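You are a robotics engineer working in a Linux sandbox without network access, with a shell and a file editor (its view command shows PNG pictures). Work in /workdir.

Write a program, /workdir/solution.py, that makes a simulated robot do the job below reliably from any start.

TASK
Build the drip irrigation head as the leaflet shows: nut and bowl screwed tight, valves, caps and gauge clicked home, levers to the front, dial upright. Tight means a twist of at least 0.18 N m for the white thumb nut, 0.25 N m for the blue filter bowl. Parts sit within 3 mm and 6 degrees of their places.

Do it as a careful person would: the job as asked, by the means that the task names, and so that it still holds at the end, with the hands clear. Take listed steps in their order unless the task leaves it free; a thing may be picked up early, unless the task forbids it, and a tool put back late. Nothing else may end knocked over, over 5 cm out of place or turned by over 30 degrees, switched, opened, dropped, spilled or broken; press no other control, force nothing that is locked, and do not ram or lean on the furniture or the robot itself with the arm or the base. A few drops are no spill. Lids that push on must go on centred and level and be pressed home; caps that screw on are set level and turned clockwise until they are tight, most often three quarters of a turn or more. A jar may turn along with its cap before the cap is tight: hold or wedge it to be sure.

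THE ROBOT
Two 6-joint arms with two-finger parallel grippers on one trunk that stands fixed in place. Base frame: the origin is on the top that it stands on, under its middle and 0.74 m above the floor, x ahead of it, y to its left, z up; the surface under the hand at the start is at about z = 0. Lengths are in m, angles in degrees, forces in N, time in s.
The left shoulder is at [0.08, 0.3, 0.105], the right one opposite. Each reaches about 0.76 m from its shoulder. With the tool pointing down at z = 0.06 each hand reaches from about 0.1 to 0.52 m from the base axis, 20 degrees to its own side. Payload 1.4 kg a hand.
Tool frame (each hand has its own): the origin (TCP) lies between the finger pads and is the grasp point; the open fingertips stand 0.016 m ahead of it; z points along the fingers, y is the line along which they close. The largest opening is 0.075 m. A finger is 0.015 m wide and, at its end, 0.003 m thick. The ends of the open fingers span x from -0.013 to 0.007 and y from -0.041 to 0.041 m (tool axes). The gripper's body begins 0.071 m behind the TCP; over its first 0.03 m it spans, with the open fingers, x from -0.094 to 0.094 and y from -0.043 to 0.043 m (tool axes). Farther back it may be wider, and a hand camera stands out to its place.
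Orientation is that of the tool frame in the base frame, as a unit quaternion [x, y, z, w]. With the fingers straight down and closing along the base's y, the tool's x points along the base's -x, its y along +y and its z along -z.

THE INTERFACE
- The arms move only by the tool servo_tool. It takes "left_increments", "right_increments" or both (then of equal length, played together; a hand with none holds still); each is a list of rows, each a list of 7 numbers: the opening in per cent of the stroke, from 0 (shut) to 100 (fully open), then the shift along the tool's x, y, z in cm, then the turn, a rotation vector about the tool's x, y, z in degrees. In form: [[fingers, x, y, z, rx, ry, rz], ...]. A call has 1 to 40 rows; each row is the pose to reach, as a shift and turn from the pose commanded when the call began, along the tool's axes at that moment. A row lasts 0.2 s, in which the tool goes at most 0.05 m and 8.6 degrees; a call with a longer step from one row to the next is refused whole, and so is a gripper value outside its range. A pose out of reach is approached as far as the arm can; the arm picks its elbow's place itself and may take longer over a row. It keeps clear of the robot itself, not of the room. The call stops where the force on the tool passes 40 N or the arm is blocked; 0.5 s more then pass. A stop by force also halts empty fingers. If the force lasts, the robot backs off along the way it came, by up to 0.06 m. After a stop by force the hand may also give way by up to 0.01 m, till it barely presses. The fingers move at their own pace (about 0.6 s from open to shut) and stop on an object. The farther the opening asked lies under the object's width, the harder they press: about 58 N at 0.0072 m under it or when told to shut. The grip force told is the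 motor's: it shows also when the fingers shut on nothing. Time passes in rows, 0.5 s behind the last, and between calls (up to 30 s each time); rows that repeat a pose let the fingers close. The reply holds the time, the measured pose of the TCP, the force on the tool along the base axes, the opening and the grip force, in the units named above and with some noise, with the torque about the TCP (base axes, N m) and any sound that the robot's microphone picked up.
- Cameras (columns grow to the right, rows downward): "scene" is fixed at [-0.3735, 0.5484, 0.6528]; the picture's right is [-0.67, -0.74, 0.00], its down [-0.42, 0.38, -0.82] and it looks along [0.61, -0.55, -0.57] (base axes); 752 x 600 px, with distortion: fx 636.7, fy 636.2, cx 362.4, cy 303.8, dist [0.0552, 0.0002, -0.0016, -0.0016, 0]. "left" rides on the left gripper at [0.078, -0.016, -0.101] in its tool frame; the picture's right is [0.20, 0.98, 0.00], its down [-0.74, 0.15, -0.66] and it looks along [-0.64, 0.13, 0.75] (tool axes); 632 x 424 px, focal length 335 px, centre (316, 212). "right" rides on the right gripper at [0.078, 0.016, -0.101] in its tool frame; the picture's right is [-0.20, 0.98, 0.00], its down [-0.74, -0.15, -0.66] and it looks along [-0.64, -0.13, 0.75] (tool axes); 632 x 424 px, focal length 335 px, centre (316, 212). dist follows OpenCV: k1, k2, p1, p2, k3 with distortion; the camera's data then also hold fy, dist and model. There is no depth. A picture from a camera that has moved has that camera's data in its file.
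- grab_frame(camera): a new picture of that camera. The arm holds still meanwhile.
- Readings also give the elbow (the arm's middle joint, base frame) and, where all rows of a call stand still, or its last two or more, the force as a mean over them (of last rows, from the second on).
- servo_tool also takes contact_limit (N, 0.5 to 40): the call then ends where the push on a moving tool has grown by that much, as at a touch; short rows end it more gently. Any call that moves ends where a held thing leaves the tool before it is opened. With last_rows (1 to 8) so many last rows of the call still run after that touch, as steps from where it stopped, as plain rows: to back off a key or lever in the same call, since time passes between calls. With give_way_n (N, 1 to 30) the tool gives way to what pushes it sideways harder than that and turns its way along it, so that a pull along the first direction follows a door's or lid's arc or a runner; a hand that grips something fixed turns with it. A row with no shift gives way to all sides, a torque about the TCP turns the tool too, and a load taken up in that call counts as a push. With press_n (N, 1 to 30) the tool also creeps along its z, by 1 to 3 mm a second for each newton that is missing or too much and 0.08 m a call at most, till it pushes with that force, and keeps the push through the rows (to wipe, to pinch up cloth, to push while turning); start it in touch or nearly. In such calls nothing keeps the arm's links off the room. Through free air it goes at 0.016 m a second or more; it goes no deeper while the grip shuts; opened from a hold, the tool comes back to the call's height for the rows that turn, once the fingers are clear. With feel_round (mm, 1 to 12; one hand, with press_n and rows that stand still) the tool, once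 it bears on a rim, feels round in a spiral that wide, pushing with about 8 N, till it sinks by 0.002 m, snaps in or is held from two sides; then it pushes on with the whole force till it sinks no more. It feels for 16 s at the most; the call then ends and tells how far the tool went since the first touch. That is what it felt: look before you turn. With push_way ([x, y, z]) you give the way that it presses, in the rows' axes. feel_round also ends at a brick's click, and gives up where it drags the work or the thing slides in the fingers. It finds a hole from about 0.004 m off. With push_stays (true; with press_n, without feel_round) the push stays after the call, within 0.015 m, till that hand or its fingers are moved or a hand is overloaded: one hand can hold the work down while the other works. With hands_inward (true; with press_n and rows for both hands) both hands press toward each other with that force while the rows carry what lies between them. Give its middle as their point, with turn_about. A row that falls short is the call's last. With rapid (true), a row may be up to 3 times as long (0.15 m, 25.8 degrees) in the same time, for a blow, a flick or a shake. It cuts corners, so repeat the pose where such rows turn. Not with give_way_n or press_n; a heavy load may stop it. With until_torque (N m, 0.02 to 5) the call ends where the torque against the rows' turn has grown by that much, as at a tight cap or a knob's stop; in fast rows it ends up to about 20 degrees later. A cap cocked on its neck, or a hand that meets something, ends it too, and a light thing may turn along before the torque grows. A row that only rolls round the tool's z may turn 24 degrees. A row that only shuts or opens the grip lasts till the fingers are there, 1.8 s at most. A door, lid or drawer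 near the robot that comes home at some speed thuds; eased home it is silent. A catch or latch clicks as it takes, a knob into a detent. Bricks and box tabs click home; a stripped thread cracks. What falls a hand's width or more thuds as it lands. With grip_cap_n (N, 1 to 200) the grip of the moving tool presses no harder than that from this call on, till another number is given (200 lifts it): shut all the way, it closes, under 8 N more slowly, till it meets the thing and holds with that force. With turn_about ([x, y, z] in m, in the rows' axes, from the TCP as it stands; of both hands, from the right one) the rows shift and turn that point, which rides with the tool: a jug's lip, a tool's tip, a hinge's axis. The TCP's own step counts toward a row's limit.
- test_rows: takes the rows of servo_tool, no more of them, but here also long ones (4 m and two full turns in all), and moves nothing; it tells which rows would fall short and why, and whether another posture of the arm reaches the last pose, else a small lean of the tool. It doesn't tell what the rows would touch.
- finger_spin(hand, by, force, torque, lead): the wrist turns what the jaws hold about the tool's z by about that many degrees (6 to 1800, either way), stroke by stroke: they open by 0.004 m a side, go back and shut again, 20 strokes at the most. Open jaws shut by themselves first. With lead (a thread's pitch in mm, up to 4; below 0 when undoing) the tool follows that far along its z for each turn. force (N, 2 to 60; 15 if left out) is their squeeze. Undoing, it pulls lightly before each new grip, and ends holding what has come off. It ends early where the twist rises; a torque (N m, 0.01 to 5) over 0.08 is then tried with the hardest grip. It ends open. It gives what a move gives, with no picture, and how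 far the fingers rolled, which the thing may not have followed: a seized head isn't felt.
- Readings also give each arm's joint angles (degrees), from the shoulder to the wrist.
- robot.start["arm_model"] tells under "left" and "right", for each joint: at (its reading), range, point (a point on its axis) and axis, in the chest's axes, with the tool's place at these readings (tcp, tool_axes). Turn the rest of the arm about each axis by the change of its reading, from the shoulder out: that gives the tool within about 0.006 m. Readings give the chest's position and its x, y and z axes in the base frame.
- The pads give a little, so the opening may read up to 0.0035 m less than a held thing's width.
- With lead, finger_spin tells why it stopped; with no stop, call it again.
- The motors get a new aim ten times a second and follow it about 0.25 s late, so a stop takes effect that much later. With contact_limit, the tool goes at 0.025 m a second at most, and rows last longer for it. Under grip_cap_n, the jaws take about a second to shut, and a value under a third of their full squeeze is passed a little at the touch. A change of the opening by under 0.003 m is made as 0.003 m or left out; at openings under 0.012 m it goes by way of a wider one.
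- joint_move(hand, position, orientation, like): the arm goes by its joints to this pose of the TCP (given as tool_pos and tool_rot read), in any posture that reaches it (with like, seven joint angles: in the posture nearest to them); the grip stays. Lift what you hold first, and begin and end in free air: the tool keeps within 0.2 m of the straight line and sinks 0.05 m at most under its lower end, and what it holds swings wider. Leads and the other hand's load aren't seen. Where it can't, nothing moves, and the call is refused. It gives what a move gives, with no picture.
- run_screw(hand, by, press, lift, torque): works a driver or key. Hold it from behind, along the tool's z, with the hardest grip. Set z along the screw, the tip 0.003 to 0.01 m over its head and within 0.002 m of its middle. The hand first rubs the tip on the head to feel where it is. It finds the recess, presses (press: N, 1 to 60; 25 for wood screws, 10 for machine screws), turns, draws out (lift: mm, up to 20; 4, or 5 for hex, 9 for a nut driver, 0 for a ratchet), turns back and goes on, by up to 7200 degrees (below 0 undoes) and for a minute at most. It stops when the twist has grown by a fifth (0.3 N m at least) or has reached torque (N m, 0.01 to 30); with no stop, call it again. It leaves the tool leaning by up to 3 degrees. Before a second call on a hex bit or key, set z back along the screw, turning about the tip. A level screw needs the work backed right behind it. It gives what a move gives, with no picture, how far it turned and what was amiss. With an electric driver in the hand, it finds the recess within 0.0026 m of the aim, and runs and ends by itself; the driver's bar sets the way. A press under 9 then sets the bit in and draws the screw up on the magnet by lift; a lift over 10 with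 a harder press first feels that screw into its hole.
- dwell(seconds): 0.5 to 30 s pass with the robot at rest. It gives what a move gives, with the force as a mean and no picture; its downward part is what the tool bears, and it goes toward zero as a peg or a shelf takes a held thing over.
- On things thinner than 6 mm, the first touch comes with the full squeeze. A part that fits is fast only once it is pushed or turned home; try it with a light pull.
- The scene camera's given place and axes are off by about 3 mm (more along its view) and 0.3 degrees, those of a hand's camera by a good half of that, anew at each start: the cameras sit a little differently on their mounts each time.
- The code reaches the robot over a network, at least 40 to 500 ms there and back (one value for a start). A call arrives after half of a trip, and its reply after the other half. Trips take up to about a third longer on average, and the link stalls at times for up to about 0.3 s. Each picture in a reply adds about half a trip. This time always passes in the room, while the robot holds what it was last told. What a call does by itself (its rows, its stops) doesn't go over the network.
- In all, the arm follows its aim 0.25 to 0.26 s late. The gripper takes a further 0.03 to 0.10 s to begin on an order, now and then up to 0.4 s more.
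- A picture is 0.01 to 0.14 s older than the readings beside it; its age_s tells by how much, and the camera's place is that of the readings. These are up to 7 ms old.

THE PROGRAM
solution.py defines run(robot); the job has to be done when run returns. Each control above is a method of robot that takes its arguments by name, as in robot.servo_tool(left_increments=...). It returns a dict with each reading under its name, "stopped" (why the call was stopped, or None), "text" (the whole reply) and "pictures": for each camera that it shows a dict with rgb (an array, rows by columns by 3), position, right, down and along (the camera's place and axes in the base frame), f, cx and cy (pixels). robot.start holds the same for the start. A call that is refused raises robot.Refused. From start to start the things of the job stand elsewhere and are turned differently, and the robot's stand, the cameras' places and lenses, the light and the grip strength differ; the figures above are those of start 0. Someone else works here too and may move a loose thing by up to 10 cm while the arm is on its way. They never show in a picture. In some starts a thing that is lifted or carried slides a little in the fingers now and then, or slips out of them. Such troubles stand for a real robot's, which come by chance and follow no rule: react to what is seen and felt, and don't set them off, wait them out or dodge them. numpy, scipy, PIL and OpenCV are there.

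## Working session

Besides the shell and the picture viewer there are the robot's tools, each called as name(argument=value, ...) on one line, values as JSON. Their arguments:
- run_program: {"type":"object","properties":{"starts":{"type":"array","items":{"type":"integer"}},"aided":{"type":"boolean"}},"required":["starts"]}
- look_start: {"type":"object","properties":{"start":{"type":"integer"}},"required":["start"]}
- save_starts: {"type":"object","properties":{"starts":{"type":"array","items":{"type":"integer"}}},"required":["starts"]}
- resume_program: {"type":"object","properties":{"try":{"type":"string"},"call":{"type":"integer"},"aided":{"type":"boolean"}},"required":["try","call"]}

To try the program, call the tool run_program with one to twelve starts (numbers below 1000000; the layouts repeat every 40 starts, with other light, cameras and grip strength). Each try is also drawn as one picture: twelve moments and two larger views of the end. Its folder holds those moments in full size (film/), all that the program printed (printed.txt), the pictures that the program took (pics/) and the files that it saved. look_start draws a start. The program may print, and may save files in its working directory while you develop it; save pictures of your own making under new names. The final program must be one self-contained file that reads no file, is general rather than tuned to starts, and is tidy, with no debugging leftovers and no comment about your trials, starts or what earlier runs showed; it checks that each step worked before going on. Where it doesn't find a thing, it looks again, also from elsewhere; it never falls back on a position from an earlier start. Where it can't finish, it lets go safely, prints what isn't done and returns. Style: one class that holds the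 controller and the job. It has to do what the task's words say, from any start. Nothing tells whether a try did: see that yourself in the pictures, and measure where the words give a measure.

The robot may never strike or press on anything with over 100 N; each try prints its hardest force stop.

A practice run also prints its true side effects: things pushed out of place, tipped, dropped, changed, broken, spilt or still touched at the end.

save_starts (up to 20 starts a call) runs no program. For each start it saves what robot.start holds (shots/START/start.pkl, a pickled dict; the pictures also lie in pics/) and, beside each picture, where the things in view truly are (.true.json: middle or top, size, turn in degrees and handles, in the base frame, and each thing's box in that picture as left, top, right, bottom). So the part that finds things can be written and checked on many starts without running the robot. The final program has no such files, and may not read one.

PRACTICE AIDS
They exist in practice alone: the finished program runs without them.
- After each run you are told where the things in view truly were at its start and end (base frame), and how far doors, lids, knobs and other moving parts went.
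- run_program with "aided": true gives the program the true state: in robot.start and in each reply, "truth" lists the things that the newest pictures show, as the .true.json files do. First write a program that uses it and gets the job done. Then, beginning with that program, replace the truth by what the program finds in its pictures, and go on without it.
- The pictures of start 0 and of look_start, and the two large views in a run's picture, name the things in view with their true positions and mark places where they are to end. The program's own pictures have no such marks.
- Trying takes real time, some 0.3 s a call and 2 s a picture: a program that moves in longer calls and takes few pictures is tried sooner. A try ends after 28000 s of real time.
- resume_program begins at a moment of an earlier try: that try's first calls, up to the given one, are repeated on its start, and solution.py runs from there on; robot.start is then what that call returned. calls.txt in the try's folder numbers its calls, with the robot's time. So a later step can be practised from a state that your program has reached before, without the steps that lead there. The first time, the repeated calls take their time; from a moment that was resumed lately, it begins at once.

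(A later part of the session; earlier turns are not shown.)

```bash
cd /workdir && sed -n 272,322p src/40_job.py; cat src/50_plan.py
```

```text
    def with_elbow_still(self, arm, q, point, place):
        """The posture near q that has the tool's point at that place.

        A joint at rest sticks and then jumps. With the elbow still, these jumps don't throw the tool aside.
        """
        q = q.copy()
        for _ in range(3):
            now = apply(self.tool_of(arm, q), point)
            q[[0, 1, 3]] += np.linalg.solve(jacobian(arm.base, q, now)[:3, [0, 1, 3]], place - now)
        return q

    def approach(self, arm, goal, point, height, within):
        """Brings the tool's point that high over its place at the goal, all joints taking a short run-up."""
        place = apply(goal, point) + height * Z
        q = self.with_elbow_still(arm, self.angles_for(arm, goal), point, place)
        before = self.angles_for(arm, shifted(self.tool_of(arm, q), 0.008 * Z))
        run_up = np.where(q >= before, 1, -1) * np.maximum(np.abs(q - before), RUN_UP)
        run_up[[0, 4, 5]] = np.where(np.abs(q - before) < RUN_UP / 2, RUN_UP, run_up)[[0, 4, 5]]
        path = self.line_to(arm, self.tool_of(arm, q - run_up), point)[:-1] + [q - run_up, q - 0.5 * run_up, q]
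        if self.follow(arm, path, 0.5, hold=2)["stopped"]:
            raise Trouble("the %s hand ran into something" % arm.name)
        self.trim(arm, point, place, within)

    def sink(self, arm, point, place, then=(), touching=True):
        """Lowers the tool's point to the place with the elbow still, and goes on through the postures then."""
        now = apply(self.tool_of(arm), point)
        path = [self.with_elbow_still(arm, arm.q, point, now + share * (place - now)) for share in (0.5, 1)]
        return self.follow(arm, path + list(then), 0.25, 2, touching)

    def trim(self, arm, point, place, within):
        """Moves the tool's point sideways over the place, by the two joints that run smoothly enough for that."""
        for _ in range(4):
            now = apply(self.tool_of(arm), point)
            self.robot.note("miss", miss=place - now)  # dev
            if length((place - now)[:2]) < within:
                return
            step = np.zeros(6)
            step[[0, 3]] = np.linalg.lstsq(jacobian(arm.base, arm.q, now)[:2, [0, 3]], (place - now)[:2], rcond=None)[0]
            step = np.clip(step, -1.2 * DEG, 1.2 * DEG)
            turned = (np.abs(step) > 0.06 * DEG) & (np.sign(step) != arm.way)
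            arm.way = np.where(turned, np.sign(step), arm.way)
            lead = np.where(turned, 0.8 * np.where(step > 0, arm.lags[1], arm.lags[0]), arm.aim - arm.q)
            self.drive(arm, [arm.q + step + lead], hold=2)
        self.robot.note("miss", miss=place - apply(self.tool_of(arm), point))  # dev

    def press(self, arm, rest, point, force):
        """Leads the joints beyond the aim rest by as much as pushes the tool's point down with that force."""
        lead = jacobian(arm.base, arm.q, apply(self.tool_of(arm), point))[:3].T @ (-force * Z) / STIFFNESS
        return self.drive(arm, [rest + lead], 0.25, hold=2)

    def relax(self, arm, hold=1):

    # ------------------------------------------------------------ choosing grasps and places

    def make_seats(self):
        """The parts' seats in the leaflet's order.

        Heights are those of a part's foot: where it is to end, where it rests before it is fastened, and where
        it passes the rims on its way down.
        """
        def add(kind, y, home, loose, rims, fastening=None, thread=None):
            def place(final):
                return make_place(kind, self.bench @ pose([0, y * MM, loose * MM]), np.array(rims) * MM, final,
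                                  pushed=final and fastening == "push")

            self.seats.append(SimpleNamespace(kind=kind, pose=self.bench @ pose([0, y * MM, home * MM]), done=False,
                                              part=None, loose=place(False), final=place(True), thread=thread))

        add(RING, FILTER_Y, 50, 68, [])
        for number in range(4):
            add(PACK, FILTER_Y, 72 + 14 * number, 72 + 14 * number, [138, 125])
        add(NUT, FILTER_Y, 128, 135, [138], "screw", SimpleNamespace(pitch=1.2 * MM, grip=9 * MM, twist=0.18))
        add(BOWL, FILTER_Y, 56, 65, [143, 128, 72], "screw", SimpleNamespace(pitch=3 * MM, grip=57 * MM, twist=0.25))
        add(GAUGE, GAUGE_Y, 44, 46, [58], "push")
        add(CAP, FILTER_Y, 155, 158, [167], "push")
        for colour, y in SOCKET_Y.items():
            add(VALVES[colour], y, 44, 46, [58], "push")
        for y in SOCKET_Y.values():
            add(HEAD, y, 100, 102, [112], "push")

    def free_spots(self, part, reach=0.0):
        """Clear spots on the bench that suit the one arm, the other, or both."""
        points = apply(self.bench, lattice(*[np.arange(low + 0.12, high - 0.1, 0.025) for low, high in BENCH_TOP.T], [0]))
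        solids = joined(self.fixed_solids(), self.loose_solids(but=part), self.leaflet, self.frame())
        room = np.minimum(distance_to(solids, points + 0.012 * Z, 0.1), distance_to(solids, points + 0.1 * Z, 0.12) - 0.015)
        strain = np.array([(length((points - arm.base)[:, :2]) - 0.29) ** 2 for arm in self.arms])
        spots = []
        for weights in ((1, 0), (0, 1), (1, 1)) * 2:
            best = np.argmin(weights @ strain - 0.6 * room)
            if room[best] > 0.02 + max(part.kind.width / 2, reach):
                spots.append(points[best])
            room = np.where(length(points - points[best]) < 0.08, 0, room)
        return spots

    def spare_places(self, part, lying, drop=0.0):
        """Places where the part can be put down, upright or lying, to be gripped anew; it is let go that high over them."""
        kind = part.kind
        if kind is RING:
            return [] if lying else [make_place(kind, self.bench @ pose(RING_STAND + 0.002 * Z), drop=drop)]
        if lying:
            rests = {round(rest[2, 2], 1): rest for rest in kind.rests[::-1] if abs(rest[2, 2]) < 0.6}
            return [make_place(kind, pose(spot, about(2, yaw)) @ rest, drop=drop) for rest in rests.values()
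                    for spot in self.free_spots(part, 0.55 * kind.height) for yaw in SPINS[::2]]
        stands = apply(self.bench, RACK_HOLES if kind.racked else RACK_TOPS)
        room = distance_to(self.loose_solids(but=part), stands + 0.01 * Z)
        if kind.racked:
            return [make_place(kind, pose(hole), [0.022], drop=drop) for hole in stands[room > 0.012]]
        stands = stands[room > kind.width / 2 + 0.004] if kind is not BOWL else []
        return [make_place(kind, pose(spot), drop=drop) for spot in (*self.free_spots(part), *stands)]

    def grasp_costs(self, arm, part, place, grasps):
        """What speaks against holding the part at that place, and just above it, by each of the grasps."""
        kind, tools = part.kind, (place.pose @ grasps).reshape(-1, 4, 4)
        costs = np.full(len(tools), np.inf)
        lean = np.arccos(-tools[:, 2, 2].clip(-1, 1))
        chosen = np.nonzero((lean < (26 if place.pushed else 61) * DEG) & (np.abs(tools[:, 2, 1]) < 0.3))[0]
        stages = np.array([tools[chosen], shifted(tools[chosen], place.rise * Z)])
        near = room_in_joints(backward(arm.base, stages)).min(0) > -6 * DEG
        chosen, stages = chosen[near], stages[:, near]
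        if len(chosen):
            solids = self.obstacles(arm, but=part, parked=True)
            if kind is RING:
                solids = solids[length((solids["centre"] - place.pose[:3, 3])[:, :2]) > 0.01]
            q = self.angles_for(arm, stages)
            spare = room_in_joints(q).min(0)
            rooms = self.rooms(arm, q, solids, min(kind.width + 0.012, STROKE), floor=-0.001)
            rooms = rooms.reshape(q.shape[:2] + (-1,)).min(0)
            rooms[:, FINGERTIP_BALLS:] -= 0.002
            cost = 2 * np.maximum(1 - spare / (7 * DEG), 0) ** 2 + 0.3 * (np.maximum(1 - rooms / 0.012, 0) ** 2).sum(1)
            cost += 3 * np.maximum(1 - rooms[:, -1] / 0.012, 0) ** 2
            cost += (lean[chosen] / ((14 if place.pushed else 40) * DEG)) ** 2 + (tools[chosen, 2, 1] / 0.15) ** 2
            cost += 0.15 * (q[0, :, 5] / (90 * DEG)) ** 2 + (length(stages[0, :, :2, 3] - arm.base[:2]) / 0.45) ** 4
            for failed in self.failed:
                away = twist_between(failed, stages[0])
                cost += 3 * np.exp(-(length(away[:, :3]) / 0.025) ** 2 - (length(away[:, 3:]) / (20 * DEG)) ** 2)
            if kind is RING and place.final:
                outward = unit((place.pose[:3, 3] - arm.base) * [1, 1, 0])
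                cost += 1 + (stages[0, :, :3, 3] - place.pose[:3, 3]) @ outward / 0.026
            lack = np.max([-3 * rooms[:, :FINGERTIP_BALLS].min(1) / MM, -rooms.min(1) / MM, 6 * (1 - spare / DEG), 0 * spare], 0)
            costs[chosen] = np.where(lack < 4.5, cost + 3 * np.minimum(lack, 1) + 3 * lack, np.inf)
        return costs.reshape(grasps.shape[:-2])

    def turn_away(self, arm, tools, settled):
        """What it costs to bring the hand round to those poses; more so once it has had its look."""
        turned = length(twist_between(self.tool_of(arm), tools.reshape(-1, 4, 4))[:, 3:]).reshape(tools.shape[:-2])
        if arm is not self.busy:
            return 0 * turned + (3 if settled else 0.8)
        return np.minimum(turned / (30 * DEG), 3) if settled else 0.1 * turned

    def plan(self, part, seat, settled=False):
        """The arm and the grasp with which the part's cheapest way to its seat begins.

        Each of the places that it may pass through gets the cost from there on, for each turn of the part.
        """
        kind = part.kind
        grasps, own = self.grasps[kind.name]
        here = make_place(kind, part.pose)
        first = np.array([self.grasp_costs(arm, part, here, grasps) + own + self.turn_away(arm, part.pose @ grasps, settled)
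                          for arm in self.arms])
        places = [seat.final]
        if kind is RING and length(part.pose[:3, 3] - apply(self.bench, RING_STAND)) > 0.007:
            places = []
        tables, total, to_go = [], first + np.inf, None
        for enough, *spares in ((9,), (15, False), (24, True), (0, True, 0.006)) if np.isfinite(first.min()) else ():
            if spares:
                places = places + self.spare_places(part, *spares)
            tables += [[self.grasp_costs(arm, part, place, grasps) for arm in self.arms] for place in places[len(tables):]]
            if not places:
                continue
            turned = np.stack([np.roll(tables, -spin, 2) for spin in range(len(SPINS))], 1)
            barred = np.array([place.barred for place in places])
            final = np.array([[place.final] for place in places])
            to_go = barred + np.where(final, 0, 9 if kind is RING else np.inf)
            for _ in range(4):
                onward = (turned + to_go[..., None, None, None]).min((0, 1))
                again = barred + 4 + (turned + own + onward).min((2, 3, 4))
                to_go = np.where(final, to_go, np.minimum(to_go, again))
            if kind is GAUGE and not part.turn_known:
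                onward = (turned + np.where(final, np.inf, to_go)[..., None, None, None]).min((0, 1))
            total = first + onward
            if total.min() < first.min() + enough:
                break
        side, spin, tilt = np.unravel_index(total.argmin(), total.shape)
        return SimpleNamespace(cost=total.min(), arm=self.arms[side], grasp=grasps[spin, tilt], places=places, to_go=to_go)

    def send_aside(self, part, drop=0.0):
        """Changes the plan for a held part: it is put down next, or let go that high, if need be where it lay."""
        places = self.spare_places(part, False, drop) + self.spare_places(part, True, drop)
        to_go = [place.barred + 3 * (abs(place.pose[2, 2]) < 0.9) for place in places]
        if lowest_point(placed(part.kind.shape, part.pose)) < 0.003:
            places.append(make_place(part.kind, part.pose, drop=drop))
            to_go.append(places[-1].barred + 12)
        part.plan = SimpleNamespace(places=places, to_go=np.array(to_go))

    def choose_place(self, arm, settled):
        """The best place for the load as it sits in the fingers, and the pose that it is to rest at."""
        load = arm.load
        grasps = pose(axes=about(2, SPINS)) @ inverse(load.grasp)
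        for drop in (None, 0, 0.004, 0.008, 0.012):
            if drop is not None:
                self.send_aside(load, drop)
            places = load.plan.places
            costs = load.plan.to_go + [self.grasp_costs(arm, load, place, grasps)
                                       + self.turn_away(arm, place.pose @ grasps, settled) for place in places]
            if load.kind is GAUGE and not load.turn_known:
                costs[[place.final for place in places]] = np.inf
            if np.isfinite(costs).any():
                number, spin = np.unravel_index(costs.argmin(), costs.shape)
                return places[number], places[number].pose @ pose(axes=about(2, SPINS[spin]))
        raise Trouble("the %s cannot be put anywhere as it is held" % load.kind.name)
```

```bash
cd /workdir && cat src/60_do.py
```

```text
    # ------------------------------------------------------------ taking hold and letting go

    def choose_part(self, seat):
        """The part that is on its way to the seat already, or else the one that is easiest to get there."""
        def candidates():
            return [part for part in self.loose_parts(seat.kind) if part.quality > 0.9]

        if any(part is seat.part for part in self.loose_parts(seat.kind)):
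            return seat.part
        if not self.search(candidates, self.last_seen):
            raise Trouble("no %s is to be seen" % seat.kind.name)
        return min(candidates(), key=lambda part: self.plan(part, seat).cost)

    def reach_for(self, part, seat):
        """Brings a hand over the part for a close look, and returns the plan that holds after it."""
        plan, asked = self.plan(part, seat), False
        for _ in range(4):
            if not np.isfinite(plan.cost):
                self.forget(part)
                raise Trouble("the %s cannot be gripped where it lies" % seat.kind.name)
            arm, tool = plan.arm, part.pose @ plan.grasp
            self.take_over(arm)
            self.trying = tool
            self.travel(arm, self.leaning(arm, self.drawn_back(arm, tool), PADS), opening_for(part.kind, plan.grasp))
            part.quality = min(part.quality, 1.0)
            self.take_stock(self.look(arm), part.pose[:3, 3])
            print("  seen %s q %.1f turn_known %s" % (part.kind.name, part.quality, part.turn_known), self.versus(part.kind, part.pose))  # dev
            if part.kind is not seat.kind or part.quality <= 1.0:
                self.forget(part)
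                raise Trouble("the %s is not where it was seen" % seat.kind.name)
            if part.kind.turns and part.pose[2, 2] > 0.9 and not (part.turn_known or asked):
                self.search(lambda: part.turn_known, part.pose[:3, 3], 4)
                asked = True
            plan = self.plan(part, seat, settled=True)
            change = twist_between(self.drawn_back(arm, part.pose @ plan.grasp), self.tool_of(arm))
            print("  plan %s %.1f lean %.0f change" % (plan.arm.name, plan.cost, angle_between((part.pose @ plan.grasp)[:3, 2], -Z) / DEG), change / UNITS)  # dev
            if np.isfinite(plan.cost) and plan.arm is arm and length(change[:3]) < 0.02 and length(change[3:]) < 40 * DEG:
                return plan
        raise Trouble("the %s does not stay in view" % seat.kind.name)

    def pick_up(self, part, plan):
        """Grips the part as planned and lifts it."""
        arm, kind, tool = plan.arm, part.kind, part.pose @ plan.grasp
        arm.opening, self.trying = opening_for(kind, plan.grasp), tool
        place = apply(tool, PADS)
        if kind is RING and part.pose[2, 3] < 0.006:
            place -= 0.004 * Z
        self.approach(arm, tool, PADS, 0.01 if kind is RING else 0.018, 1.0 * MM)
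        free = arm.push
        for _ in range(3):
            self.sink(arm, PADS, place - 0.002 * Z * (kind is RING), touching=False)
            height = apply(self.tool_of(arm), PADS)[2] - place[2]
            if height < 0.002 or arm.push > free + 6:
                break
        print("  at grasp", twist_between(tool, self.tool_of(arm)) / UNITS, arm.push - free)  # dev
        if height > 0.004:
            raise Trouble("the fingers stand on something at the %s" % kind.name)
        self.trim(arm, PADS, place, 1.5 * MM)
        self.squeeze(arm, span_of(kind, plan.grasp), kind.squeeze, kind.name)
        tool = self.tool_of(arm)
        if kind is RING:
            tool = shifted(tool, (place - apply(tool, PADS))[2] * Z)
        self.forget(part)
        part.grasp = part.gripped = centred(kind, inverse(tool) @ part.pose)
        part.gap, part.plan, part.troubles, arm.load = arm.gap, plan, 0, part
        self.glide(arm, shifted(tool, 0.03 * Z))
        if abs(arm.gap - part.gap) > 0.003:
            self.glide(arm, tool, touching=True)
            self.let_go(arm, part.pose)
            raise Trouble("the %s slid through the fingers" % kind.name)

    def squeeze(self, arm, span, force, name):
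        self.set_fingers(arm, 0, rows=5, grip_cap_n=force)
        if not max(span - 0.005, span / 3) < arm.gap < span + 0.003:
            raise Trouble("the fingers did not close on the %s (gap %.0f mm)" % (name, arm.gap / MM))

    def check_load(self, arm):
        """Looks how the load sits in the fingers: as it was gripped, unless it has clearly slid."""
        view, load = self.look(arm), arm.load
        tool, others = self.tool_of(arm), self.surroundings(view)

        def fitted(pitch, shift, swing, search, sunk=0):
            guess = tool @ motion(PADS, np.r_[0, 0, 0, pitch * DEG * Y]) @ load.gripped @ pose(-sunk * MM * Z)
            doubt = spread_at(spread([shift * MM, 0.5 * MM, shift * MM], np.array([0.5, swing, 0.5]) * DEG),
                              tool @ pose(PADS), guess[:3, 3])
            doubt[3:, 3:] += np.outer(guess[:3, 2], guess[:3, 2]) * (4 * DEG * load.kind.lever) ** 2
            return fit_model(view, in_shadow(load.kind.shape), guess, doubt, others, search)

        fit, slid = fitted(0, 0.8, 1.2, 0), fitted(0, 4, 2, 28)
        if max(fit.score, slid.score) < 0.5:
            far = [fitted(pitch, 4, 5, 20) for pitch in (-10, 10, -22, 22)]
            far += [fitted(0, 4, 2, 20, sunk) for sunk in (14, 24) if load.kind.height > 0.06]
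            swung = max(far, key=lambda fit: fit.score)
            slid = swung if swung.score > max(fit.score, slid.score) + 0.15 else slid
        print("  load %.2f %.1f" % (fit.score, fit.surprise), twist_between(load.gripped, inverse(tool) @ fit.pose) / UNITS, "slid %.2f" % slid.score, twist_between(load.gripped, inverse(tool) @ slid.pose) / UNITS, self.versus(load.kind, fit.pose))  # dev
        if slid.score > max(fit.score + 0.1, 0.35):
            fit, load.gripped = slid, inverse(tool) @ slid.pose
        if fit.score > 0.3:
            turned = read_turn(view, load.kind, fit.pose)
            if turned is not None and load.kind is HEAD and load.turn_known and turned[:3, 0] @ fit.pose[:3, 0] > 0.97:
                turned = turned_like(turned, fit.pose, 0.5)
            load.grasp = inverse(tool) @ (fit.pose if turned is None else turned)
            load.turn_known |= turned is not None
            load.gripped = turned_like(load.gripped, load.grasp)

    def let_go(self, arm, target):
        """Leaves the load at the target, and draws the hand back to where it has it in view."""
        self.relax(arm)
        part, arm.load = arm.load, None
        part.pose, part.quality = target, 1.0
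        self.parts.append(part)
        self.set_fingers(arm, 0.013 if part.kind is RING else opening_for(part.kind, inverse(part.grasp)) - 0.002, rows=3)
        self.draw_back(arm)

    def draw_back(self, arm):
        tool = self.tool_of(arm)
        above = shifted(tool, 0.02 * Z)
        path = self.line_to(arm, above, PADS) + self.line_to(arm, self.drawn_back(arm, tool), PADS, above)
        self.follow(arm, path, 0.4, 2, touching=True)

    # ------------------------------------------------------------ bringing a part to a place

    def holding_at(self, arm, target, height=None):
        """The tool's pose with the load at the target, or with its foot at that height over it."""
        return shifted(target, 0 if height is None else (height - target[2, 3]) * Z) @ inverse(arm.load.grasp)

    def foot_of(self, arm):
        return (self.tool_of(arm) @ arm.load.grasp)[:3, 3]

    def carry(self, arm):
        """Carries the load over the best place for it, and returns the place and the pose to rest at."""
        place, target = self.choose_place(arm, False)
        for _ in range(3):
            self.trying = self.holding_at(arm, target)
            height = 0.158 if place.final and place.kind is RING else target[2, 3] + place.rise + 0.006
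            self.travel(arm, self.leaning(arm, self.holding_at(arm, target, height), arm.load.grasp[:3, 3]))
            self.check_load(arm)
            before, (place, target) = target, self.choose_place(arm, True)
            if length(target[:3, 3] - before[:3, 3]) < 0.002 and angle_between(self.trying[:3, 0], self.holding_at(arm, target)[:3, 0]) < 20 * DEG:
                return place, target
        raise Trouble("the %s does not sit still in the fingers" % arm.load.kind.name)

    def pass_rim(self, arm, target, rim, bottom, narrow):
        """Lowers the load's foot past a rim; where it stands on the rim, it lifts it and tries round about."""
        entry, depth = max(rim - 0.004, bottom), max(rim - 0.014, bottom - 0.002 * narrow)
        for offset in SEEK:
            aim = shifted(target, offset)
            self.approach(arm, self.holding_at(arm, aim, entry), arm.load.grasp[:3, 3], rim + 0.004 - entry,
                          (0.6 if narrow else 1.5) * MM)
            if narrow or offset.any():
                self.check_load(arm)
                self.trim(arm, arm.load.grasp[:3, 3], aim[:3, 3], 0.4 * MM)
            foot, goal = arm.load.grasp[:3, 3], self.holding_at(arm, aim, entry)
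            print("  over rim %.0f" % (rim / MM), twist_between(target, self.tool_of(arm) @ arm.load.grasp) / UNITS)  # dev
            free, flex = arm.push, FLEX * min(1, angle_between(goal[:3, 2], -Z) / (25 * DEG)) ** 2
            self.sink(arm, foot, apply(goal, foot), self.line_to(arm, self.holding_at(arm, aim, depth), foot, goal))
            rest = arm.aim
            for force in (0, 3, 8) if narrow else (0, 3):
                if force:
                    self.press(arm, rest, foot, force)
                print("  sunk", force, twist_between(target, self.tool_of(arm) @ arm.load.grasp) / UNITS, arm.push - free, self.versus(arm.load.kind, target))  # dev
                if self.snaps or self.foot_of(arm)[2] + flex * max(arm.push - free, 0) < max(rim - 0.0035, (rim + bottom) / 2):
                    return
            self.glide(arm, self.holding_at(arm, aim, rim + 0.007), foot, touching=True)
        raise Trouble("the %s does not go in" % arm.load.kind.name)

    def set_down(self, arm, place, target):
        """Lowers the load until it rests at the target."""
        height = target[2, 3]
        for rim, following in zip(place.rims, place.rims[1:] + [None]):
            self.pass_rim(arm, target, rim, height if following is None else following + 0.005, following is None)
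        if place.pushed:
            return self.push_home(arm)
        foot = arm.load.grasp[:3, 3]
        if not place.rims:
            self.approach(arm, self.holding_at(arm, target), foot, 0.008, 1.5 * MM)
            self.sink(arm, foot, target[:3, 3] - 0.003 * Z)
        for press in (0.002, 0.006, 0.012):
            print("  down", twist_between(target, self.tool_of(arm) @ arm.load.grasp) / UNITS, arm.push, self.versus(arm.load.kind, target))  # dev
            if self.foot_of(arm)[2] < height + (0.0015 if place.rims else 0.0028):
                return
            self.glide(arm, self.holding_at(arm, target, height - press), foot, touching=True)
        if self.foot_of(arm)[2] > height + 0.004:
            raise Trouble("the %s does not come down to its place" % arm.load.kind.name)

    def push_home(self, arm):
        """Pushes the load down, ever harder, until it clicks."""
        rest = arm.aim
        for force in range(8, 45, 4):
            if self.snaps or self.press(arm, rest, arm.load.grasp[:3, 3], force)["stopped"]:
                break
        print("  pushed", force, arm.force, self.foot_of(arm) / MM, self.versus(arm.load.kind, self.tool_of(arm) @ arm.load.grasp))  # dev
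        self.drive(arm, [rest], 0.25)
        if not self.snaps:
            raise Trouble("the %s did not click home" % arm.load.kind.name)

    def press_ring(self, part, seat):
        """Presses down the ring where it hangs cocked on the neck.

        While its high side stands over the neck, both fingertips tip that side down and draw it off the neck's top.
        Once it is all round the neck, they take the neck between them and push the ring to the shoulder.
        """
        high = np.arctan2(-part.pose[1, 2], -part.pose[0, 2])
        steep = part.pose[2, 2] < np.cos(19 * DEG)
        gap, radius, across, depth = (0.03, 0.017, 0, 0.07) if steep else (0.053, 0, 90, 0.057)
        spot = make_place(RING, pose(seat.pose[:3, 3] * [1, 1, 0] + radius * heading(high) + depth * Z))
        spins, tilts = lattice(high + (across + np.array([0, 12, -12, 180, 192, 168])) * DEG, np.arange(168, 193, 6) * DEG).T
        ways = pose(axes=about(2, spins) @ about(1, tilts)) @ pose(-TIPS)
        costs = np.array([self.grasp_costs(arm, part, spot, ways) + self.turn_away(arm, spot.pose @ ways, False)
                          + 2 * np.abs(np.sin(spins - high - across * DEG)) for arm in self.arms])
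        if not np.isfinite(costs.min()):
            raise Trouble("neither hand can press the ring down")
        side, best = np.unravel_index(costs.argmin(), costs.shape)
        arm, tool = self.arms[side], spot.pose @ ways[best]
        self.take_over(arm)
        self.trying = tool
        self.travel(arm, self.leaning(arm, shifted(tool, (0.155 - depth) * Z), TIPS), gap)
        self.look(arm)
        self.approach(arm, tool, TIPS, (0.088 if steep else 0.08) - depth, 0.8 * MM)
        path = self.line_to(arm, tool, TIPS) + self.line_to(arm, shifted(tool, 0.01 * steep * heading(high)), TIPS, tool)
        self.follow(arm, path, 0.1, 2, touching=True)
        print("  ring pressed", arm.name, steep, twist_between(tool, self.tool_of(arm)) / UNITS, arm.force, self.versus(RING, seat.pose))  # dev
        if not steep and apply(self.tool_of(arm), TIPS)[2] > depth + 0.006:
            self.press(arm, arm.aim, TIPS, 6)
            print("  harder", twist_between(tool, self.tool_of(arm)) / UNITS, arm.force, self.versus(RING, seat.pose))  # dev
        self.relax(arm)

    # ------------------------------------------------------------ screwing

    def best_stroke(self, part, seat):
        """The arm that can turn the part farthest at a time, and its tool poses along that stroke."""
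        tilts = np.array([0, 8, -8, 16, -16, 24, -24]) * DEG
        grasps = pose(seat.thread.grip * Z, about(2, -SPINS)[:, None] @ about(1, np.pi - tilts)) @ pose(-PADS)
        place = make_place(part.kind, seat.loose.pose)
        place.rise, strokes = -0.005, []
        for arm in self.arms:
            costs = self.grasp_costs(arm, part, place, grasps)
            for first, tilt in np.argwhere(np.isfinite(costs)):
                spins = np.roll(np.arange(len(SPINS)), -first)
                spins = spins[:np.argmin(np.isfinite(costs[spins, tilt]))]
                merit = len(spins) - 0.25 * costs[spins, tilt].sum() - abs(tilts[tilt]) / (5 * DEG)
                if len(spins) > 3:
                    strokes.append((merit, arm, place.pose @ grasps[spins, tilt]))
        if not strokes:
            raise Trouble("neither hand can turn the %s" % part.kind.name)
        return max(strokes, key=lambda stroke: stroke[0])[1:]

    def withstands(self, arm, tool, axis, twist):
        """Turns the gripped part on in small steps, and tells whether it holds out against that twist."""
        held = 0
        for angle in np.arange(3, 25, 3) * DEG:
            self.follow(arm, [self.angles_for(arm, motion(axis, np.r_[0, 0, -0.003, -angle * Z]) @ tool)], 0.3, 2, True)
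            print("  firm %.0f" % (angle / DEG), arm.twist, twist_between(tool, self.tool_of(arm)) / UNITS)  # dev
            held += arm.twist > twist
            if held == 2 or arm.twist > 1.3 * twist:
                return True
        return False

    def screw_tight(self, part, seat):
        """Turns the part clockwise, stroke by stroke, until it takes clearly more twist than it has to hold."""
        kind, thread = part.kind, seat.thread
        arm, tools = self.best_stroke(part, seat)
        at = door = int(np.abs(self.angles_for(arm, tools)[:, 5]).argmin())
        travel, step = seat.loose.pose[2, 3] - seat.pose[2, 3], thread.pitch / len(SPINS)
        sunk = np.clip(seat.loose.pose[2, 3] - part.pose[2, 3], 0, travel)
        opening, self.trying = min(kind.width + 0.015, STROKE), tools[door]
        self.take_over(arm)
        self.travel(arm, self.leaning(arm, shifted(tools[door], (kind.height - thread.grip + 0.02) * Z), PADS), opening)
        self.look(arm)
        self.glide(arm, shifted(tools[door], -sunk * Z))
        print("  stroke", arm.name, len(tools), door, "lean %.0f" % (angle_between(tools[0, :3, 2], -Z) / DEG))  # dev
        twists, firm, tight = [], False, False
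        for _ in range(int((travel + 3 * thread.pitch) / step / (len(tools) - 1)) + 4):
            stroke = shifted(tools, -min(sunk, travel) * Z)
            self.follow(arm, self.angles_for(arm, stroke[at::-1]), hold=2)
            self.trim(arm, PADS, apply(stroke[0], PADS), 1.2 * MM)
            self.squeeze(arm, kind.width, np.interp((sunk - travel) / thread.pitch, (1, 3), (30, 58)) if firm else 22, kind.name)
            running = np.clip(np.median(twists), 0.04, 0.14) if twists else 0.1
            tight = firm and self.withstands(arm, self.tool_of(arm), seat.pose[:3, 3], running + 1.5 * thread.twist)
            if not tight:
                pace = 1.0 if sunk + len(tools) * step < travel - 0.2 * thread.pitch else 0.55
                path = self.angles_for(arm, shifted(stroke[1 + 2 * firm:], -0.004 * Z))
                stopped = self.follow(arm, path, pace, 2, True, until_torque=0.16)["stopped"]
                twists.append(arm.twist)
            at = int(length(twist_between(self.tool_of(arm), stroke)[:, 3:]).argmin())
            sunk += at * step
            part.pose = shifted(seat.loose.pose, -min(sunk, travel) * Z)
            print("  stroke at %d sunk %.1f" % (at, sunk / MM), arm.twist, twist_between(stroke[at], self.tool_of(arm)) / UNITS, self.versus(kind, seat.pose))  # dev
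            arm.opening = opening
            self.relax(arm, 3)
            if tight:
                break
            firm = bool(stopped) or twists[-1] > running + 0.12 or sunk > travel + 0.7 * thread.pitch
        self.follow(arm, self.angles_for(arm, stroke[np.linspace(at, door, abs(at - door) + 1, dtype=int)]), hold=2)
        self.glide(arm, shifted(stroke[door], max(kind.height - thread.grip + 0.02, 0.05) * Z))
        if not tight:
            raise Trouble("the %s does not come tight" % kind.name)

    # ------------------------------------------------------------ the job

    def tick_off(self, part, seat):
        part.pose, part.fitted, seat.done = turned_like(seat.pose, part.pose), True, True

    def inspect_ring(self, arm, part, seat):
        """Looks how the ring lies round the neck, and ticks its seat off if it is down on the shoulder."""
        tool = self.tool_of(arm)
        self.glide(arm, shifted(tool, (0.17 - tool[2, 3]) * Z), touching=True)
        for _ in range(3):
            view = self.look_at(arm, seat.pose[:3, 3] + 0.01 * Z)
            others = self.surroundings(view, but=part)
            down = fit_model(view, RING.shape, shifted(seat.pose, MM * Z), spread([0.7 * MM] * 3, [DEG] * 3), others, 0, (3, 2, 2))
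            fit = find_ring(view, [*(self.bench @ RING_ON_NECK), shifted(seat.pose, 0.02 * Z)], others)
            print("  ring %.2f %.2f n %d tilt %.0f high %.0f z %.1f" % (down.score, fit.score, fit.count, np.arccos(fit.pose[2, 2]) / DEG, np.arctan2(-fit.pose[1, 2], -fit.pose[0, 2]) / DEG, fit.pose[2, 3] / MM), self.versus(RING, seat.pose))  # dev
            if down.score > max(fit.score - 0.17, 0.5):
                return self.tick_off(part, seat)
            if fit.score > 0.55:
                part.pose = fit.pose
                return None
        self.forget(part)
        raise Trouble("the ring is not on the neck")

    def inspect(self, arm, part, seat):
        """Looks whether the part sits at its seat, and if so ticks the seat off."""
        view, kind = self.look(arm), part.kind
        doubt = spread(np.array([0.5, 0.5, 3]) * MM, np.array([2, 2, 0.01]) * DEG)
        fit = max((fit_model(view, kind.shape, shifted(seat.pose, rise * Z), doubt, self.surroundings(view, but=part))
                   for rise in (0, 0.004, 0.008)), key=lambda fit: fit.score)
        miss = twist_between(seat.pose, fit.pose)
        print("  inspect %s score %.2f n %d" % (kind.name, fit.score, fit.count), miss / UNITS, self.versus(kind, seat.pose))  # dev
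        if fit.score < 0.35 or length(miss[:3]) > 0.003:
            self.take_stock(view, seat.pose[:3, 3])
            raise Trouble("the %s does not sit right" % kind.name)
        self.tick_off(part, seat)

    def advance(self, seat):
        """Takes a part one move nearer to being fitted at the seat."""
        if self.busy.load is None:
            part = seat.part = self.choose_part(seat)
            away = length((part.pose - seat.pose)[:2, 3])
            if seat.thread and away < 0.004:
                self.screw_tight(part, seat)
                return self.inspect(self.busy, part, seat)
            if part.kind is RING and away < 0.01:
                self.press_ring(part, seat)
                return self.inspect_ring(self.busy, part, seat)
            self.pick_up(part, self.reach_for(part, seat))
        arm, part = self.busy, self.busy.load
        if not self.deliver(arm).final or seat.thread:
            return
        if seat.final.pushed:
            self.tick_off(part, seat)
        elif part.kind is RING:
            self.inspect_ring(arm, part, seat)
        else:
            self.inspect(arm, part, seat)

    def deliver(self, arm):
        """Brings the load to its next place, and returns that place."""
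        place, target = self.carry(arm)
        print("  to", "final" if place.final else "spare", target[:3, 3] / MM, "lean %.0f" % (angle_between(self.holding_at(arm, target)[:3, 2], -Z) / DEG))  # dev
        self.snaps = 0
        self.places_used.append(place)
        self.set_down(arm, place, target)
        self.let_go(arm, target)
        return place

    def back_off(self):
        """After a trouble, lifts the hand clear and notes its pose as one to avoid."""
        arm = self.busy
        if self.trying is not None:
            self.failed.append(self.trying)
        self.trying = None
        if arm.load is not None:
            arm.load.troubles += 1
            if arm.load.troubles > 1:
                self.send_aside(arm.load)
        elif arm.opening < 0.001:
            self.set_fingers(arm, max(arm.gap + 0.012, 0.02))
        if self.tool_of(arm)[2, 3] < 0.22:
            self.draw_back(arm)

    def persist(self, step, done, troubles):
        """Repeats the step until done() holds, backing off after each trouble; tells whether it came to that."""
        action = step
        for _ in range(2 * troubles + 12):
            try:
                if action is step and (done() or troubles <= 0):
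                    break
                action()
                action = step
            except Trouble as trouble:
                print("Trouble: %s." % trouble)
                troubles -= action is step
                action = self.back_off if action is step else step
        return done()

    def fill(self, seat):
        self.failed, self.places_used, self.last_seen = [], [], None
        if not self.persist(lambda: self.advance(seat), lambda: seat.done, 10):
            raise Trouble("the %s could not be fitted" % seat.kind.name)

    def prepare(self):
        self.find_bench()
        self.make_seats()
        for arm in self.arms:
            self.find_errors(arm)
        self.search(self.all_found)

    def clear_away(self):
        """Puts down what a hand still holds, and parks both arms."""
        def step():
            arm = self.busy
            if arm.load is not None:
                self.send_aside(arm.load)
                self.deliver(arm)
            self.take_over(self.other(arm))
            self.take_over(arm)

        def parked():
            return all(arm.load is None and np.abs(arm.q - parked_posture(arm)).max() <= 5 * DEG for arm in self.arms)

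        self.persist(step, parked, 4)

    def build(self):
        try:
            self.prepare()
            for seat in self.seats:
                self.fill(seat)
        except Trouble as trouble:
            print("Stopped: %s." % trouble)
        self.clear_away()
        left = [seat.kind.name for seat in self.seats if not seat.done] if self.seats else ["all parts"]
        print("Not fitted: %s." % ", ".join(left) if left else "The head is built.")
```

```bash
cd /workdir && cat dev/short2.py; cat dev/state.py; cat dev/brief.py; cat /tmp/ed.py; cat dev/e13.py; cd dev; export OMP_NUM_THREADS=1; python3 short2.py 032
```

```text
from lib import *
import re
for run in sorted(glob.glob('/workdir/runs/%s_*'%sys.argv[1])):
    L=runlog(run); prev={}
    for i,(n,kw,r) in enumerate(L):
        if n=='servo_tool' and 'text' in r:
            side=list(kw)[0].split('_')[0]; a=L[i+1][1]; sg=1 if side=='left' else -1
            if 'out of reach' in r['text']:
                m=re.search(r'\(row (\d+): ([^;]*); short by (\S+) m',r['text']); rows=np.array(list(kw.values())[0])
                arm=SimpleNamespace(base=np.array([0.06,0.3*sg,0.105]),side=sg); o=SimpleNamespace(base=np.array([0.06,-0.3*sg,0.105]),side=-sg)
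                end=forward(arm.base,a['aim'])[0]; mv=pose(rows[:,1:4]/100,Rotation.from_rotvec(rows[:,4:]*DEG).as_matrix()); T=end@inverse(mv[-1])@mv
                q=backward(arm.base,T); k=int(m[1])-1; gap=r[side+'_finger_gap']
                g=guard_room(arm,o,q,gap)/MM
                print(run[-3:],r['t'],side[0],'row %d/%d'%(k+1,len(rows)),m[2][-12:],m[3],'gap %.0f'%(gap/MM),'g',g[max(k-2,0):k+1].round().astype(int),'end %.0f'%g[-1],'meas %.0f'%(guard_room(arm,o,a['q'][None],gap)[0]/MM),'g75 %.0f'%(guard_room(arm,o,q[k][None],0.075)[0]/MM),'z %.0f'%(T[k,2,3]/MM),(q[k]/DEG).round().astype(int))
"""restore(run,pic): an Assembler as it was at that look, and the view"""
from ov import *
class R:
    def note(self,*a,**k): pass
def restore(name,pic):
    run=sorted(glob.glob(f'/workdir/runs/{name}*'),key=len)[0]; pics,L=runpics(run)
    r=R(); r.start=dict(L[0][2]); r.start['pictures']={c:loadpic(f'{run}/pics/000_{c}.png') for c in ('scene','left','right')}
    A=Assembler(r); A.versus=lambda *a:''
    f,c,last,i=[p for p in pics if int(os.path.basename(p[0]).split('_')[0])==pic][0]
    j=[k for k in range(i+1,i+3) if L[k][0]=='note:look'][0]; n=L[j][1]
    A.read(last)
    for arm in A.arms:
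        for x in L[:j+1]:
            if x[0]=='note:look' and x[1]['arm']==arm.name and x[1]['sighting'] is not None:
                arm.sightings.append(x[1]['sighting'])
                if len(arm.sightings)<8: calibrate(arm)
        if arm.sightings: calibrate(arm); calibrate(arm)
        arm.aim=arm.q.copy()
    A.bench,A.leaflet=n['bench'],n['leaflet']; A.make_seats()
    A.parts=[SimpleNamespace(kind=KN[k],pose=P,fitted=ft,quality=2.0,turn_known=True) for k,P,ft in n['parts']]
    for p in A.parts:
        if p.fitted: min((s for s in A.seats if s.kind is p.kind and not s.done),key=lambda s:length(s.pose[:3,3]-p.pose[:3,3])).done=True
    arm=A.busy=[a for a in A.arms if a.name==n['arm']][0]; arm.q,arm.play=n['q'],n['play']
    if n['load']:
        arm.load=SimpleNamespace(kind=KN[n['load'][0]],grasp=n['load'][1],gripped=n['load'][1],turn_known=True,troubles=0,fitted=False,quality=2.0,gap=arm.gap)
    v=view_of(f,n); v.robot=n['robot']; v.anchored=n['anchored']; A.truth=L[i][2].get('truth')
    return A,arm,v
"""brief.py RUN START 'from regex' n [skip regex]: compact log lines"""
import sys,re
L=open('/workdir/runs/%s_start%s/dbg.txt'%tuple(sys.argv[1:3])).read().splitlines()
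pat,_,k=sys.argv[3].partition('#'); idx=[i for i,l in enumerate(L) if re.search(pat,l)][int(k or 0)]
skip=sys.argv[5] if len(sys.argv)>5 else 'zzzz'; n=0
for l in L[idx:]:
    if re.search(skip,l): continue
    l=re.sub(r'-?\d+\.\d+',lambda m:('%.2f' if abs(float(m[0]))<1 and ('load' in l[:7] and m.start()<10 or 'firm' in l or 'score' in l and m.start()<35 or 'stroke' in l) else '%.1f')%float(m[0]),l)
    if '--slid' not in sys.argv: l=re.sub(r'slid (\S+) \[.*?\]',r's\1',l)
    l=re.sub(r'(\d)\.(?=[ \]])',r'\1',l); l=re.sub(r'\s+',' ',l).replace('[ ','[').replace(' ]',']').replace('| T d=','T').replace(' yaw ',' y').replace(' tilt ',' t')
    print(l.strip()[:170]); n+=1
    if n>=int(sys.argv[4]): break
import re
def sub(f,a,b,n=1):
    s=open(f).read(); assert s.count(a)==n,(f,a[:60],s.count(a)); open(f,'w').write(s.replace(a,b))
def between(f,a,b,new):
    s=open(f).read(); i=s.index(a); j=s.index(b,i); open(f,'w').write(s[:i]+new+s[j:])
M,V,F,P,A,J,L,D=['/workdir/src/%s.py'%n for n in '10_models 20_vision 25_find 26_parts 30_arm 40_job 50_plan 60_do'.split()]
def go(robot):
    import time; t0=time.process_time(); w0=time.time()
    A=Assembler(robot)
    class Out(Exception): pass
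    read=A.read
    def capped(reply):
        if reply.get('t',0)>CAP_T: raise Out()
        return read(reply)
    A.read=capped
    try:
        A.prepare(); print('prepared',clock(A),[p.kind.name for p in A.parts])
        for seat in A.seats:
            print('==',seat.kind.name,'t %.0f cpu %.0f wall %.0f'%(clock(A),time.process_time()-t0,time.time()-w0))
            t1=clock(A); A.failed,A.places_used,A.last_seen=[],[],None
            if not A.persist(lambda:A.advance(seat),lambda:seat.done or clock(A)-t1>(520 if seat.thread else 330),5) or not seat.done:
                print('GAVE UP',seat.kind.name); A.clear_away()
                if seat.kind in (NUT,BOWL) or A.busy.load is not None: break
                seat.done=True
            robot.save()
        print('== end t %.0f cpu %.0f wall %.0f'%(clock(A),time.process_time()-t0,time.time()-w0))
        A.clear_away()
    except Out: print('OUT OF TIME')
    except Exception:
        import traceback; print('CRASH',traceback.format_exc())
CAP_T=2400
122 191.4 l row 1/3 robot's body 0.004 gap 56 g [3] end 3 meas 16 g75 -1 z 23 [-103  -31  150   47  -10  -43]
122 214.2 l row 1/3 robot's body 0.006 gap 56 g [-1] end -1 meas 19 g75 -0 z 20 [-97 -29 149  50  12  48]
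135 342.6 l row 4/9 robot's body 0.012 gap 57 g [ 1 -3 -6] end -4 meas -1 g75 -8 z 41 [  4 -40 149  62   1 -32]
135 355.3 l row 3/9 robot's body 0.007 gap 57 g [ 5  1 -2] end -2 meas 0 g75 -10 z 55 [ 41  -7 142  71  20 -34]
135 368.3 l row 6/9 robot's body 0.007 gap 57 g [-1 -1  0] end 1 meas -1 g75 -2 z 36 [  7 -31 148  61   5 -28]
135 381.1 l row 3/9 robot's body 0.004 gap 57 g [ 7  3 -1] end -1 meas 0 g75 -9 z 55 [ 41  -7 142  71  21 -34]
135 396.8 l row 4/7 robot's body 0.005 gap 57 g [3 3 4] end 4 meas 4 g75 4 z 18 [  1 -27 150  56   3 -20]
142 1333.5 r row 2/10 robot's body 0.005 gap 46 g [4 2] end -5 meas 4 g75 -7 z 67 [-34 -12 138  76 -14  31]
142 1349.0 r row 4/9 robot's body 0.012 gap 46 g [10  1 -6] end -6 meas 2 g75 -17 z 48 [-32 -15 144  69 -15  33]
148 1321.5 r row 2/9 robot's body 0.004 gap 41 g [3 3] end -7 meas 2 g75 -9 z 63 [  3 -14 137  76   2 -40]
148 1337.3 r row 4/9 robot's body 0.012 gap 41 g [ 9  1 -8] end -8 meas 4 g75 -18 z 43 [  3 -18 143  70   2 -40]
148 1351.7 r row 4/10 robot's body 0.005 gap 41 g [ 9  6 -1] end -7 meas 4 g75 -11 z 50 [  3 -16 141  72   2 -40]
148 1366.1 r row 4/10 robot's body 0.005 gap 41 g [10  5 -2] end -8 meas 4 g75 -11 z 50 [  3 -16 141  72   2 -40]
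148 1380.7 r row 4/10 robot's body 0.007 gap 41 g [ 9  5 -2] end -8 meas 5 g75 -11 z 49 [  3 -16 141  72   2 -40]
158 1346.3 r row 3/9 robot's body 0.004 gap 41 g [ 3 -1 -4] end -6 meas -2 g75 -19 z 59 [-44  -6 142  75 -17  38]
158 1350.0 r row 11/19 robot's body 0.002 gap 41 g [-2 -4 -5] end 1 meas -1 g75 -19 z 104 [-54 -16 138  86 -23  23]
158 1355.9 r row 4/9 robot's body 0.01 gap 41 g [ 5 -1 -7] end -6 meas -1 g75 -23 z 51 [-45  -6 144  73 -18  37]
158 1360.2 r row 14/20 robot's body 0.001 gap 41 g [-1 -3 -5] end 2 meas 0 g75 -18 z 108 [-59 -18 138  86 -26  15]
158 1366.2 r row 4/9 robot's body 0.01 gap 41 g [ 7 -1 -8] end -8 meas -0 g75 -25 z 51 [-41 -12 144  73 -16  43]
158 1377.1 r row 5/10 robot's body 0.012 gap 41 g [  6  -2 -10] end -9 meas -0 g75 -26 z 51 [-42 -12 145  72 -16  41]
158 1381.4 r row 14/19 robot's body 0.001 gap 41 g [-1 -3 -5] end 2 meas -0 g75 -19 z 110 [-58 -23 138  86 -26  18]
158 1387.4 r row 4/9 robot's body 0.008 gap 41 g [ 7  0 -6] end -6 meas -1 g75 -22 z 51 [-44  -6 144  73 -18  37]
158 1392.1 r row 16/20 robot's body 0.003 gap 41 g [-2 -3 -4] end -4 meas 0 g75 -17 z 112 [-59 -20 137  86 -26  16]
159 1463.3 r row 6/9 robot's body 0.005 gap 38 g [8 7 6] end 6 meas 9 g75 6 z 39 [ 72 -47 158  55  47  79]
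```

```bash
cd /workdir && python3 dev/brief.py 032 148 '== head#2' 22; echo; python3 dev/brief.py 032 135 '== pack#3' 22; cat dev/when.py; cd dev; export OMP_NUM_THREADS=1; python3 when.py 032_start148 1300 1340; python3 when.py 032_start158 1330 1350;  python3 when.py 032_start135 325 400
```

```text
== head t 1259 cpu 48 wall 2036
seen head q 4.3 turn_known True T[1 1 -0] y-97 t0 z 0
plan right 0.7 lean 0 change [-6.0 -0.3 -7.5 -0.4 1.2 -2.4]
at grasp [0.9 -0.6 -1.5 -0.3 -0.8 0.1] -0.4
load 0.73 0.6 [-0.2 0.3 0.0 -0.2 -0.2 0.1] s0.8 T[1 -1 -0] y-92 t0 z 126
to final [280.1 -195.4 102] lean 1
load 0.74 0.7 [0 0.3 -0.1 -0.1 0.3 0.1] s0.7 T[1 -1 -0] y-92 t3 z 113
over rim 112 [0.3 0.1 13.3 1.5 -2.3 -0.6]
sunk 0 [-2.6 -0.7 5.1 0.7 -0.3 -0.6] 8.9 T[-2 -2 5] y-93 t1 z 107
! 1300.3 None snap [0.6 0 22]
pushed 24 [0.6 0 22] [276.7 -196.0 98.8] T[1 -0 2] y-92 t0 z 101
== head t 1307 cpu 52 wall 2133
look right score 0.00 n 6 reach 6 surprise 0.0 moved [0 0 -0 0 0 0]
seen head q 1.7 turn_known False T[2 -1 0] y-139 t90 z 0
plan right 33.2 lean 28 change [-8.2 -2.7 1.0 1.2 -1.2 0.3]
Trouble: the right arm fell short.
look right score 0.33 n 8 reach 6 surprise 0.8 moved [0 0 -0 0 0 0]
seen head q 2.2 turn_known False T[2 -1 0] y-139 t90 z 0
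plan right 41.7 lean 27 change [0.2 1.3 -0.3 -0.5 -0.0 -0.2]
Trouble: the right arm fell short.
look right score 0.26 n 8 reach 6 surprise 0.5 moved [0 0 -0 0 0 0]
seen head q 2.1 turn_known False T[2 -1 0] y-139 t90 z 0

== pack t 333 cpu 19 wall 387
seen pack q 1.9 turn_known True T[0 -0 0] y175 t0 z 0
plan left 4.8 lean 0 change [-0.7 0.4 -1.3 0.2 0.0 -0.0]
Trouble: the left arm fell short.
seen pack q 4.0 turn_known True T[0 -0 -1] y175 t0 z 0
plan left 10.9 lean 35 change [-0.8 -1.1 -1.4 4.8 -1.6 0.1]
Trouble: the left arm fell short.
seen pack q 3.4 turn_known True T[0 -0 -0] y175 t0 z 0
plan left 13.7 lean 5 change [-0.1 0.9 2.2 0.1 -0.1 -0.2]
Trouble: the left arm fell short.
seen pack q 4.0 turn_known True T[0 -0 -1] y175 t0 z 0
plan left 16.4 lean 35 change [-1.5 1.0 0.5 -0.4 -0.1 0.4]
Trouble: the left arm fell short.
seen pack q 3.4 turn_known True T[0 -0 -0] y175 t0 z 0
plan left 21.3 lean 0 change [2.9 1.7 -1.1 -1.9 4.2 15]
Trouble: the left arm fell short.
GAVE UP pack
== nut t 405 cpu 25 wall 445
look left score 0.00 n 0 reach 6 surprise 0.0 moved [-0 -0 0 0 0 0]
seen nut q 4.0 turn_known True T[-0 1 1] y107 t0 z 0
plan left 2.1 lean 10 change [1.9 4.0 0.5 0.5 -0.7 0.1]
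at grasp [-0.2 -0.5 -0.9 0.1 -0.3 0.1] 0.7
"""when.py RUN t0 t1: picture numbers of the looks in that span"""
from ov import *
run=sorted(glob.glob(f'/workdir/runs/{sys.argv[1]}*'),key=len)[0]; pics,L=runpics(run); t0,t1=map(float,sys.argv[2:4]); out=[]
for f,c,r,i in pics:
    t=[x[2]['t'] for x in L[:i+1] if 't' in x[2]]
    if t and t0<=t[-1]<=t1:
        n=[x[1] for x in L[i+1:i+3] if x[0]=='note:look']
        out.append('%s%s@%.0f%s'%(int(os.path.basename(f).split('_')[0]),c[0] if isinstance(c,str) else '',t[-1],'*' if n and n[0]['load'] else ''))
print(' '.join(out))
640r@1317 645r@1333
676r@1344
189l@333 192l@340 197l@352 203l@365 208l@378 214l@390
```

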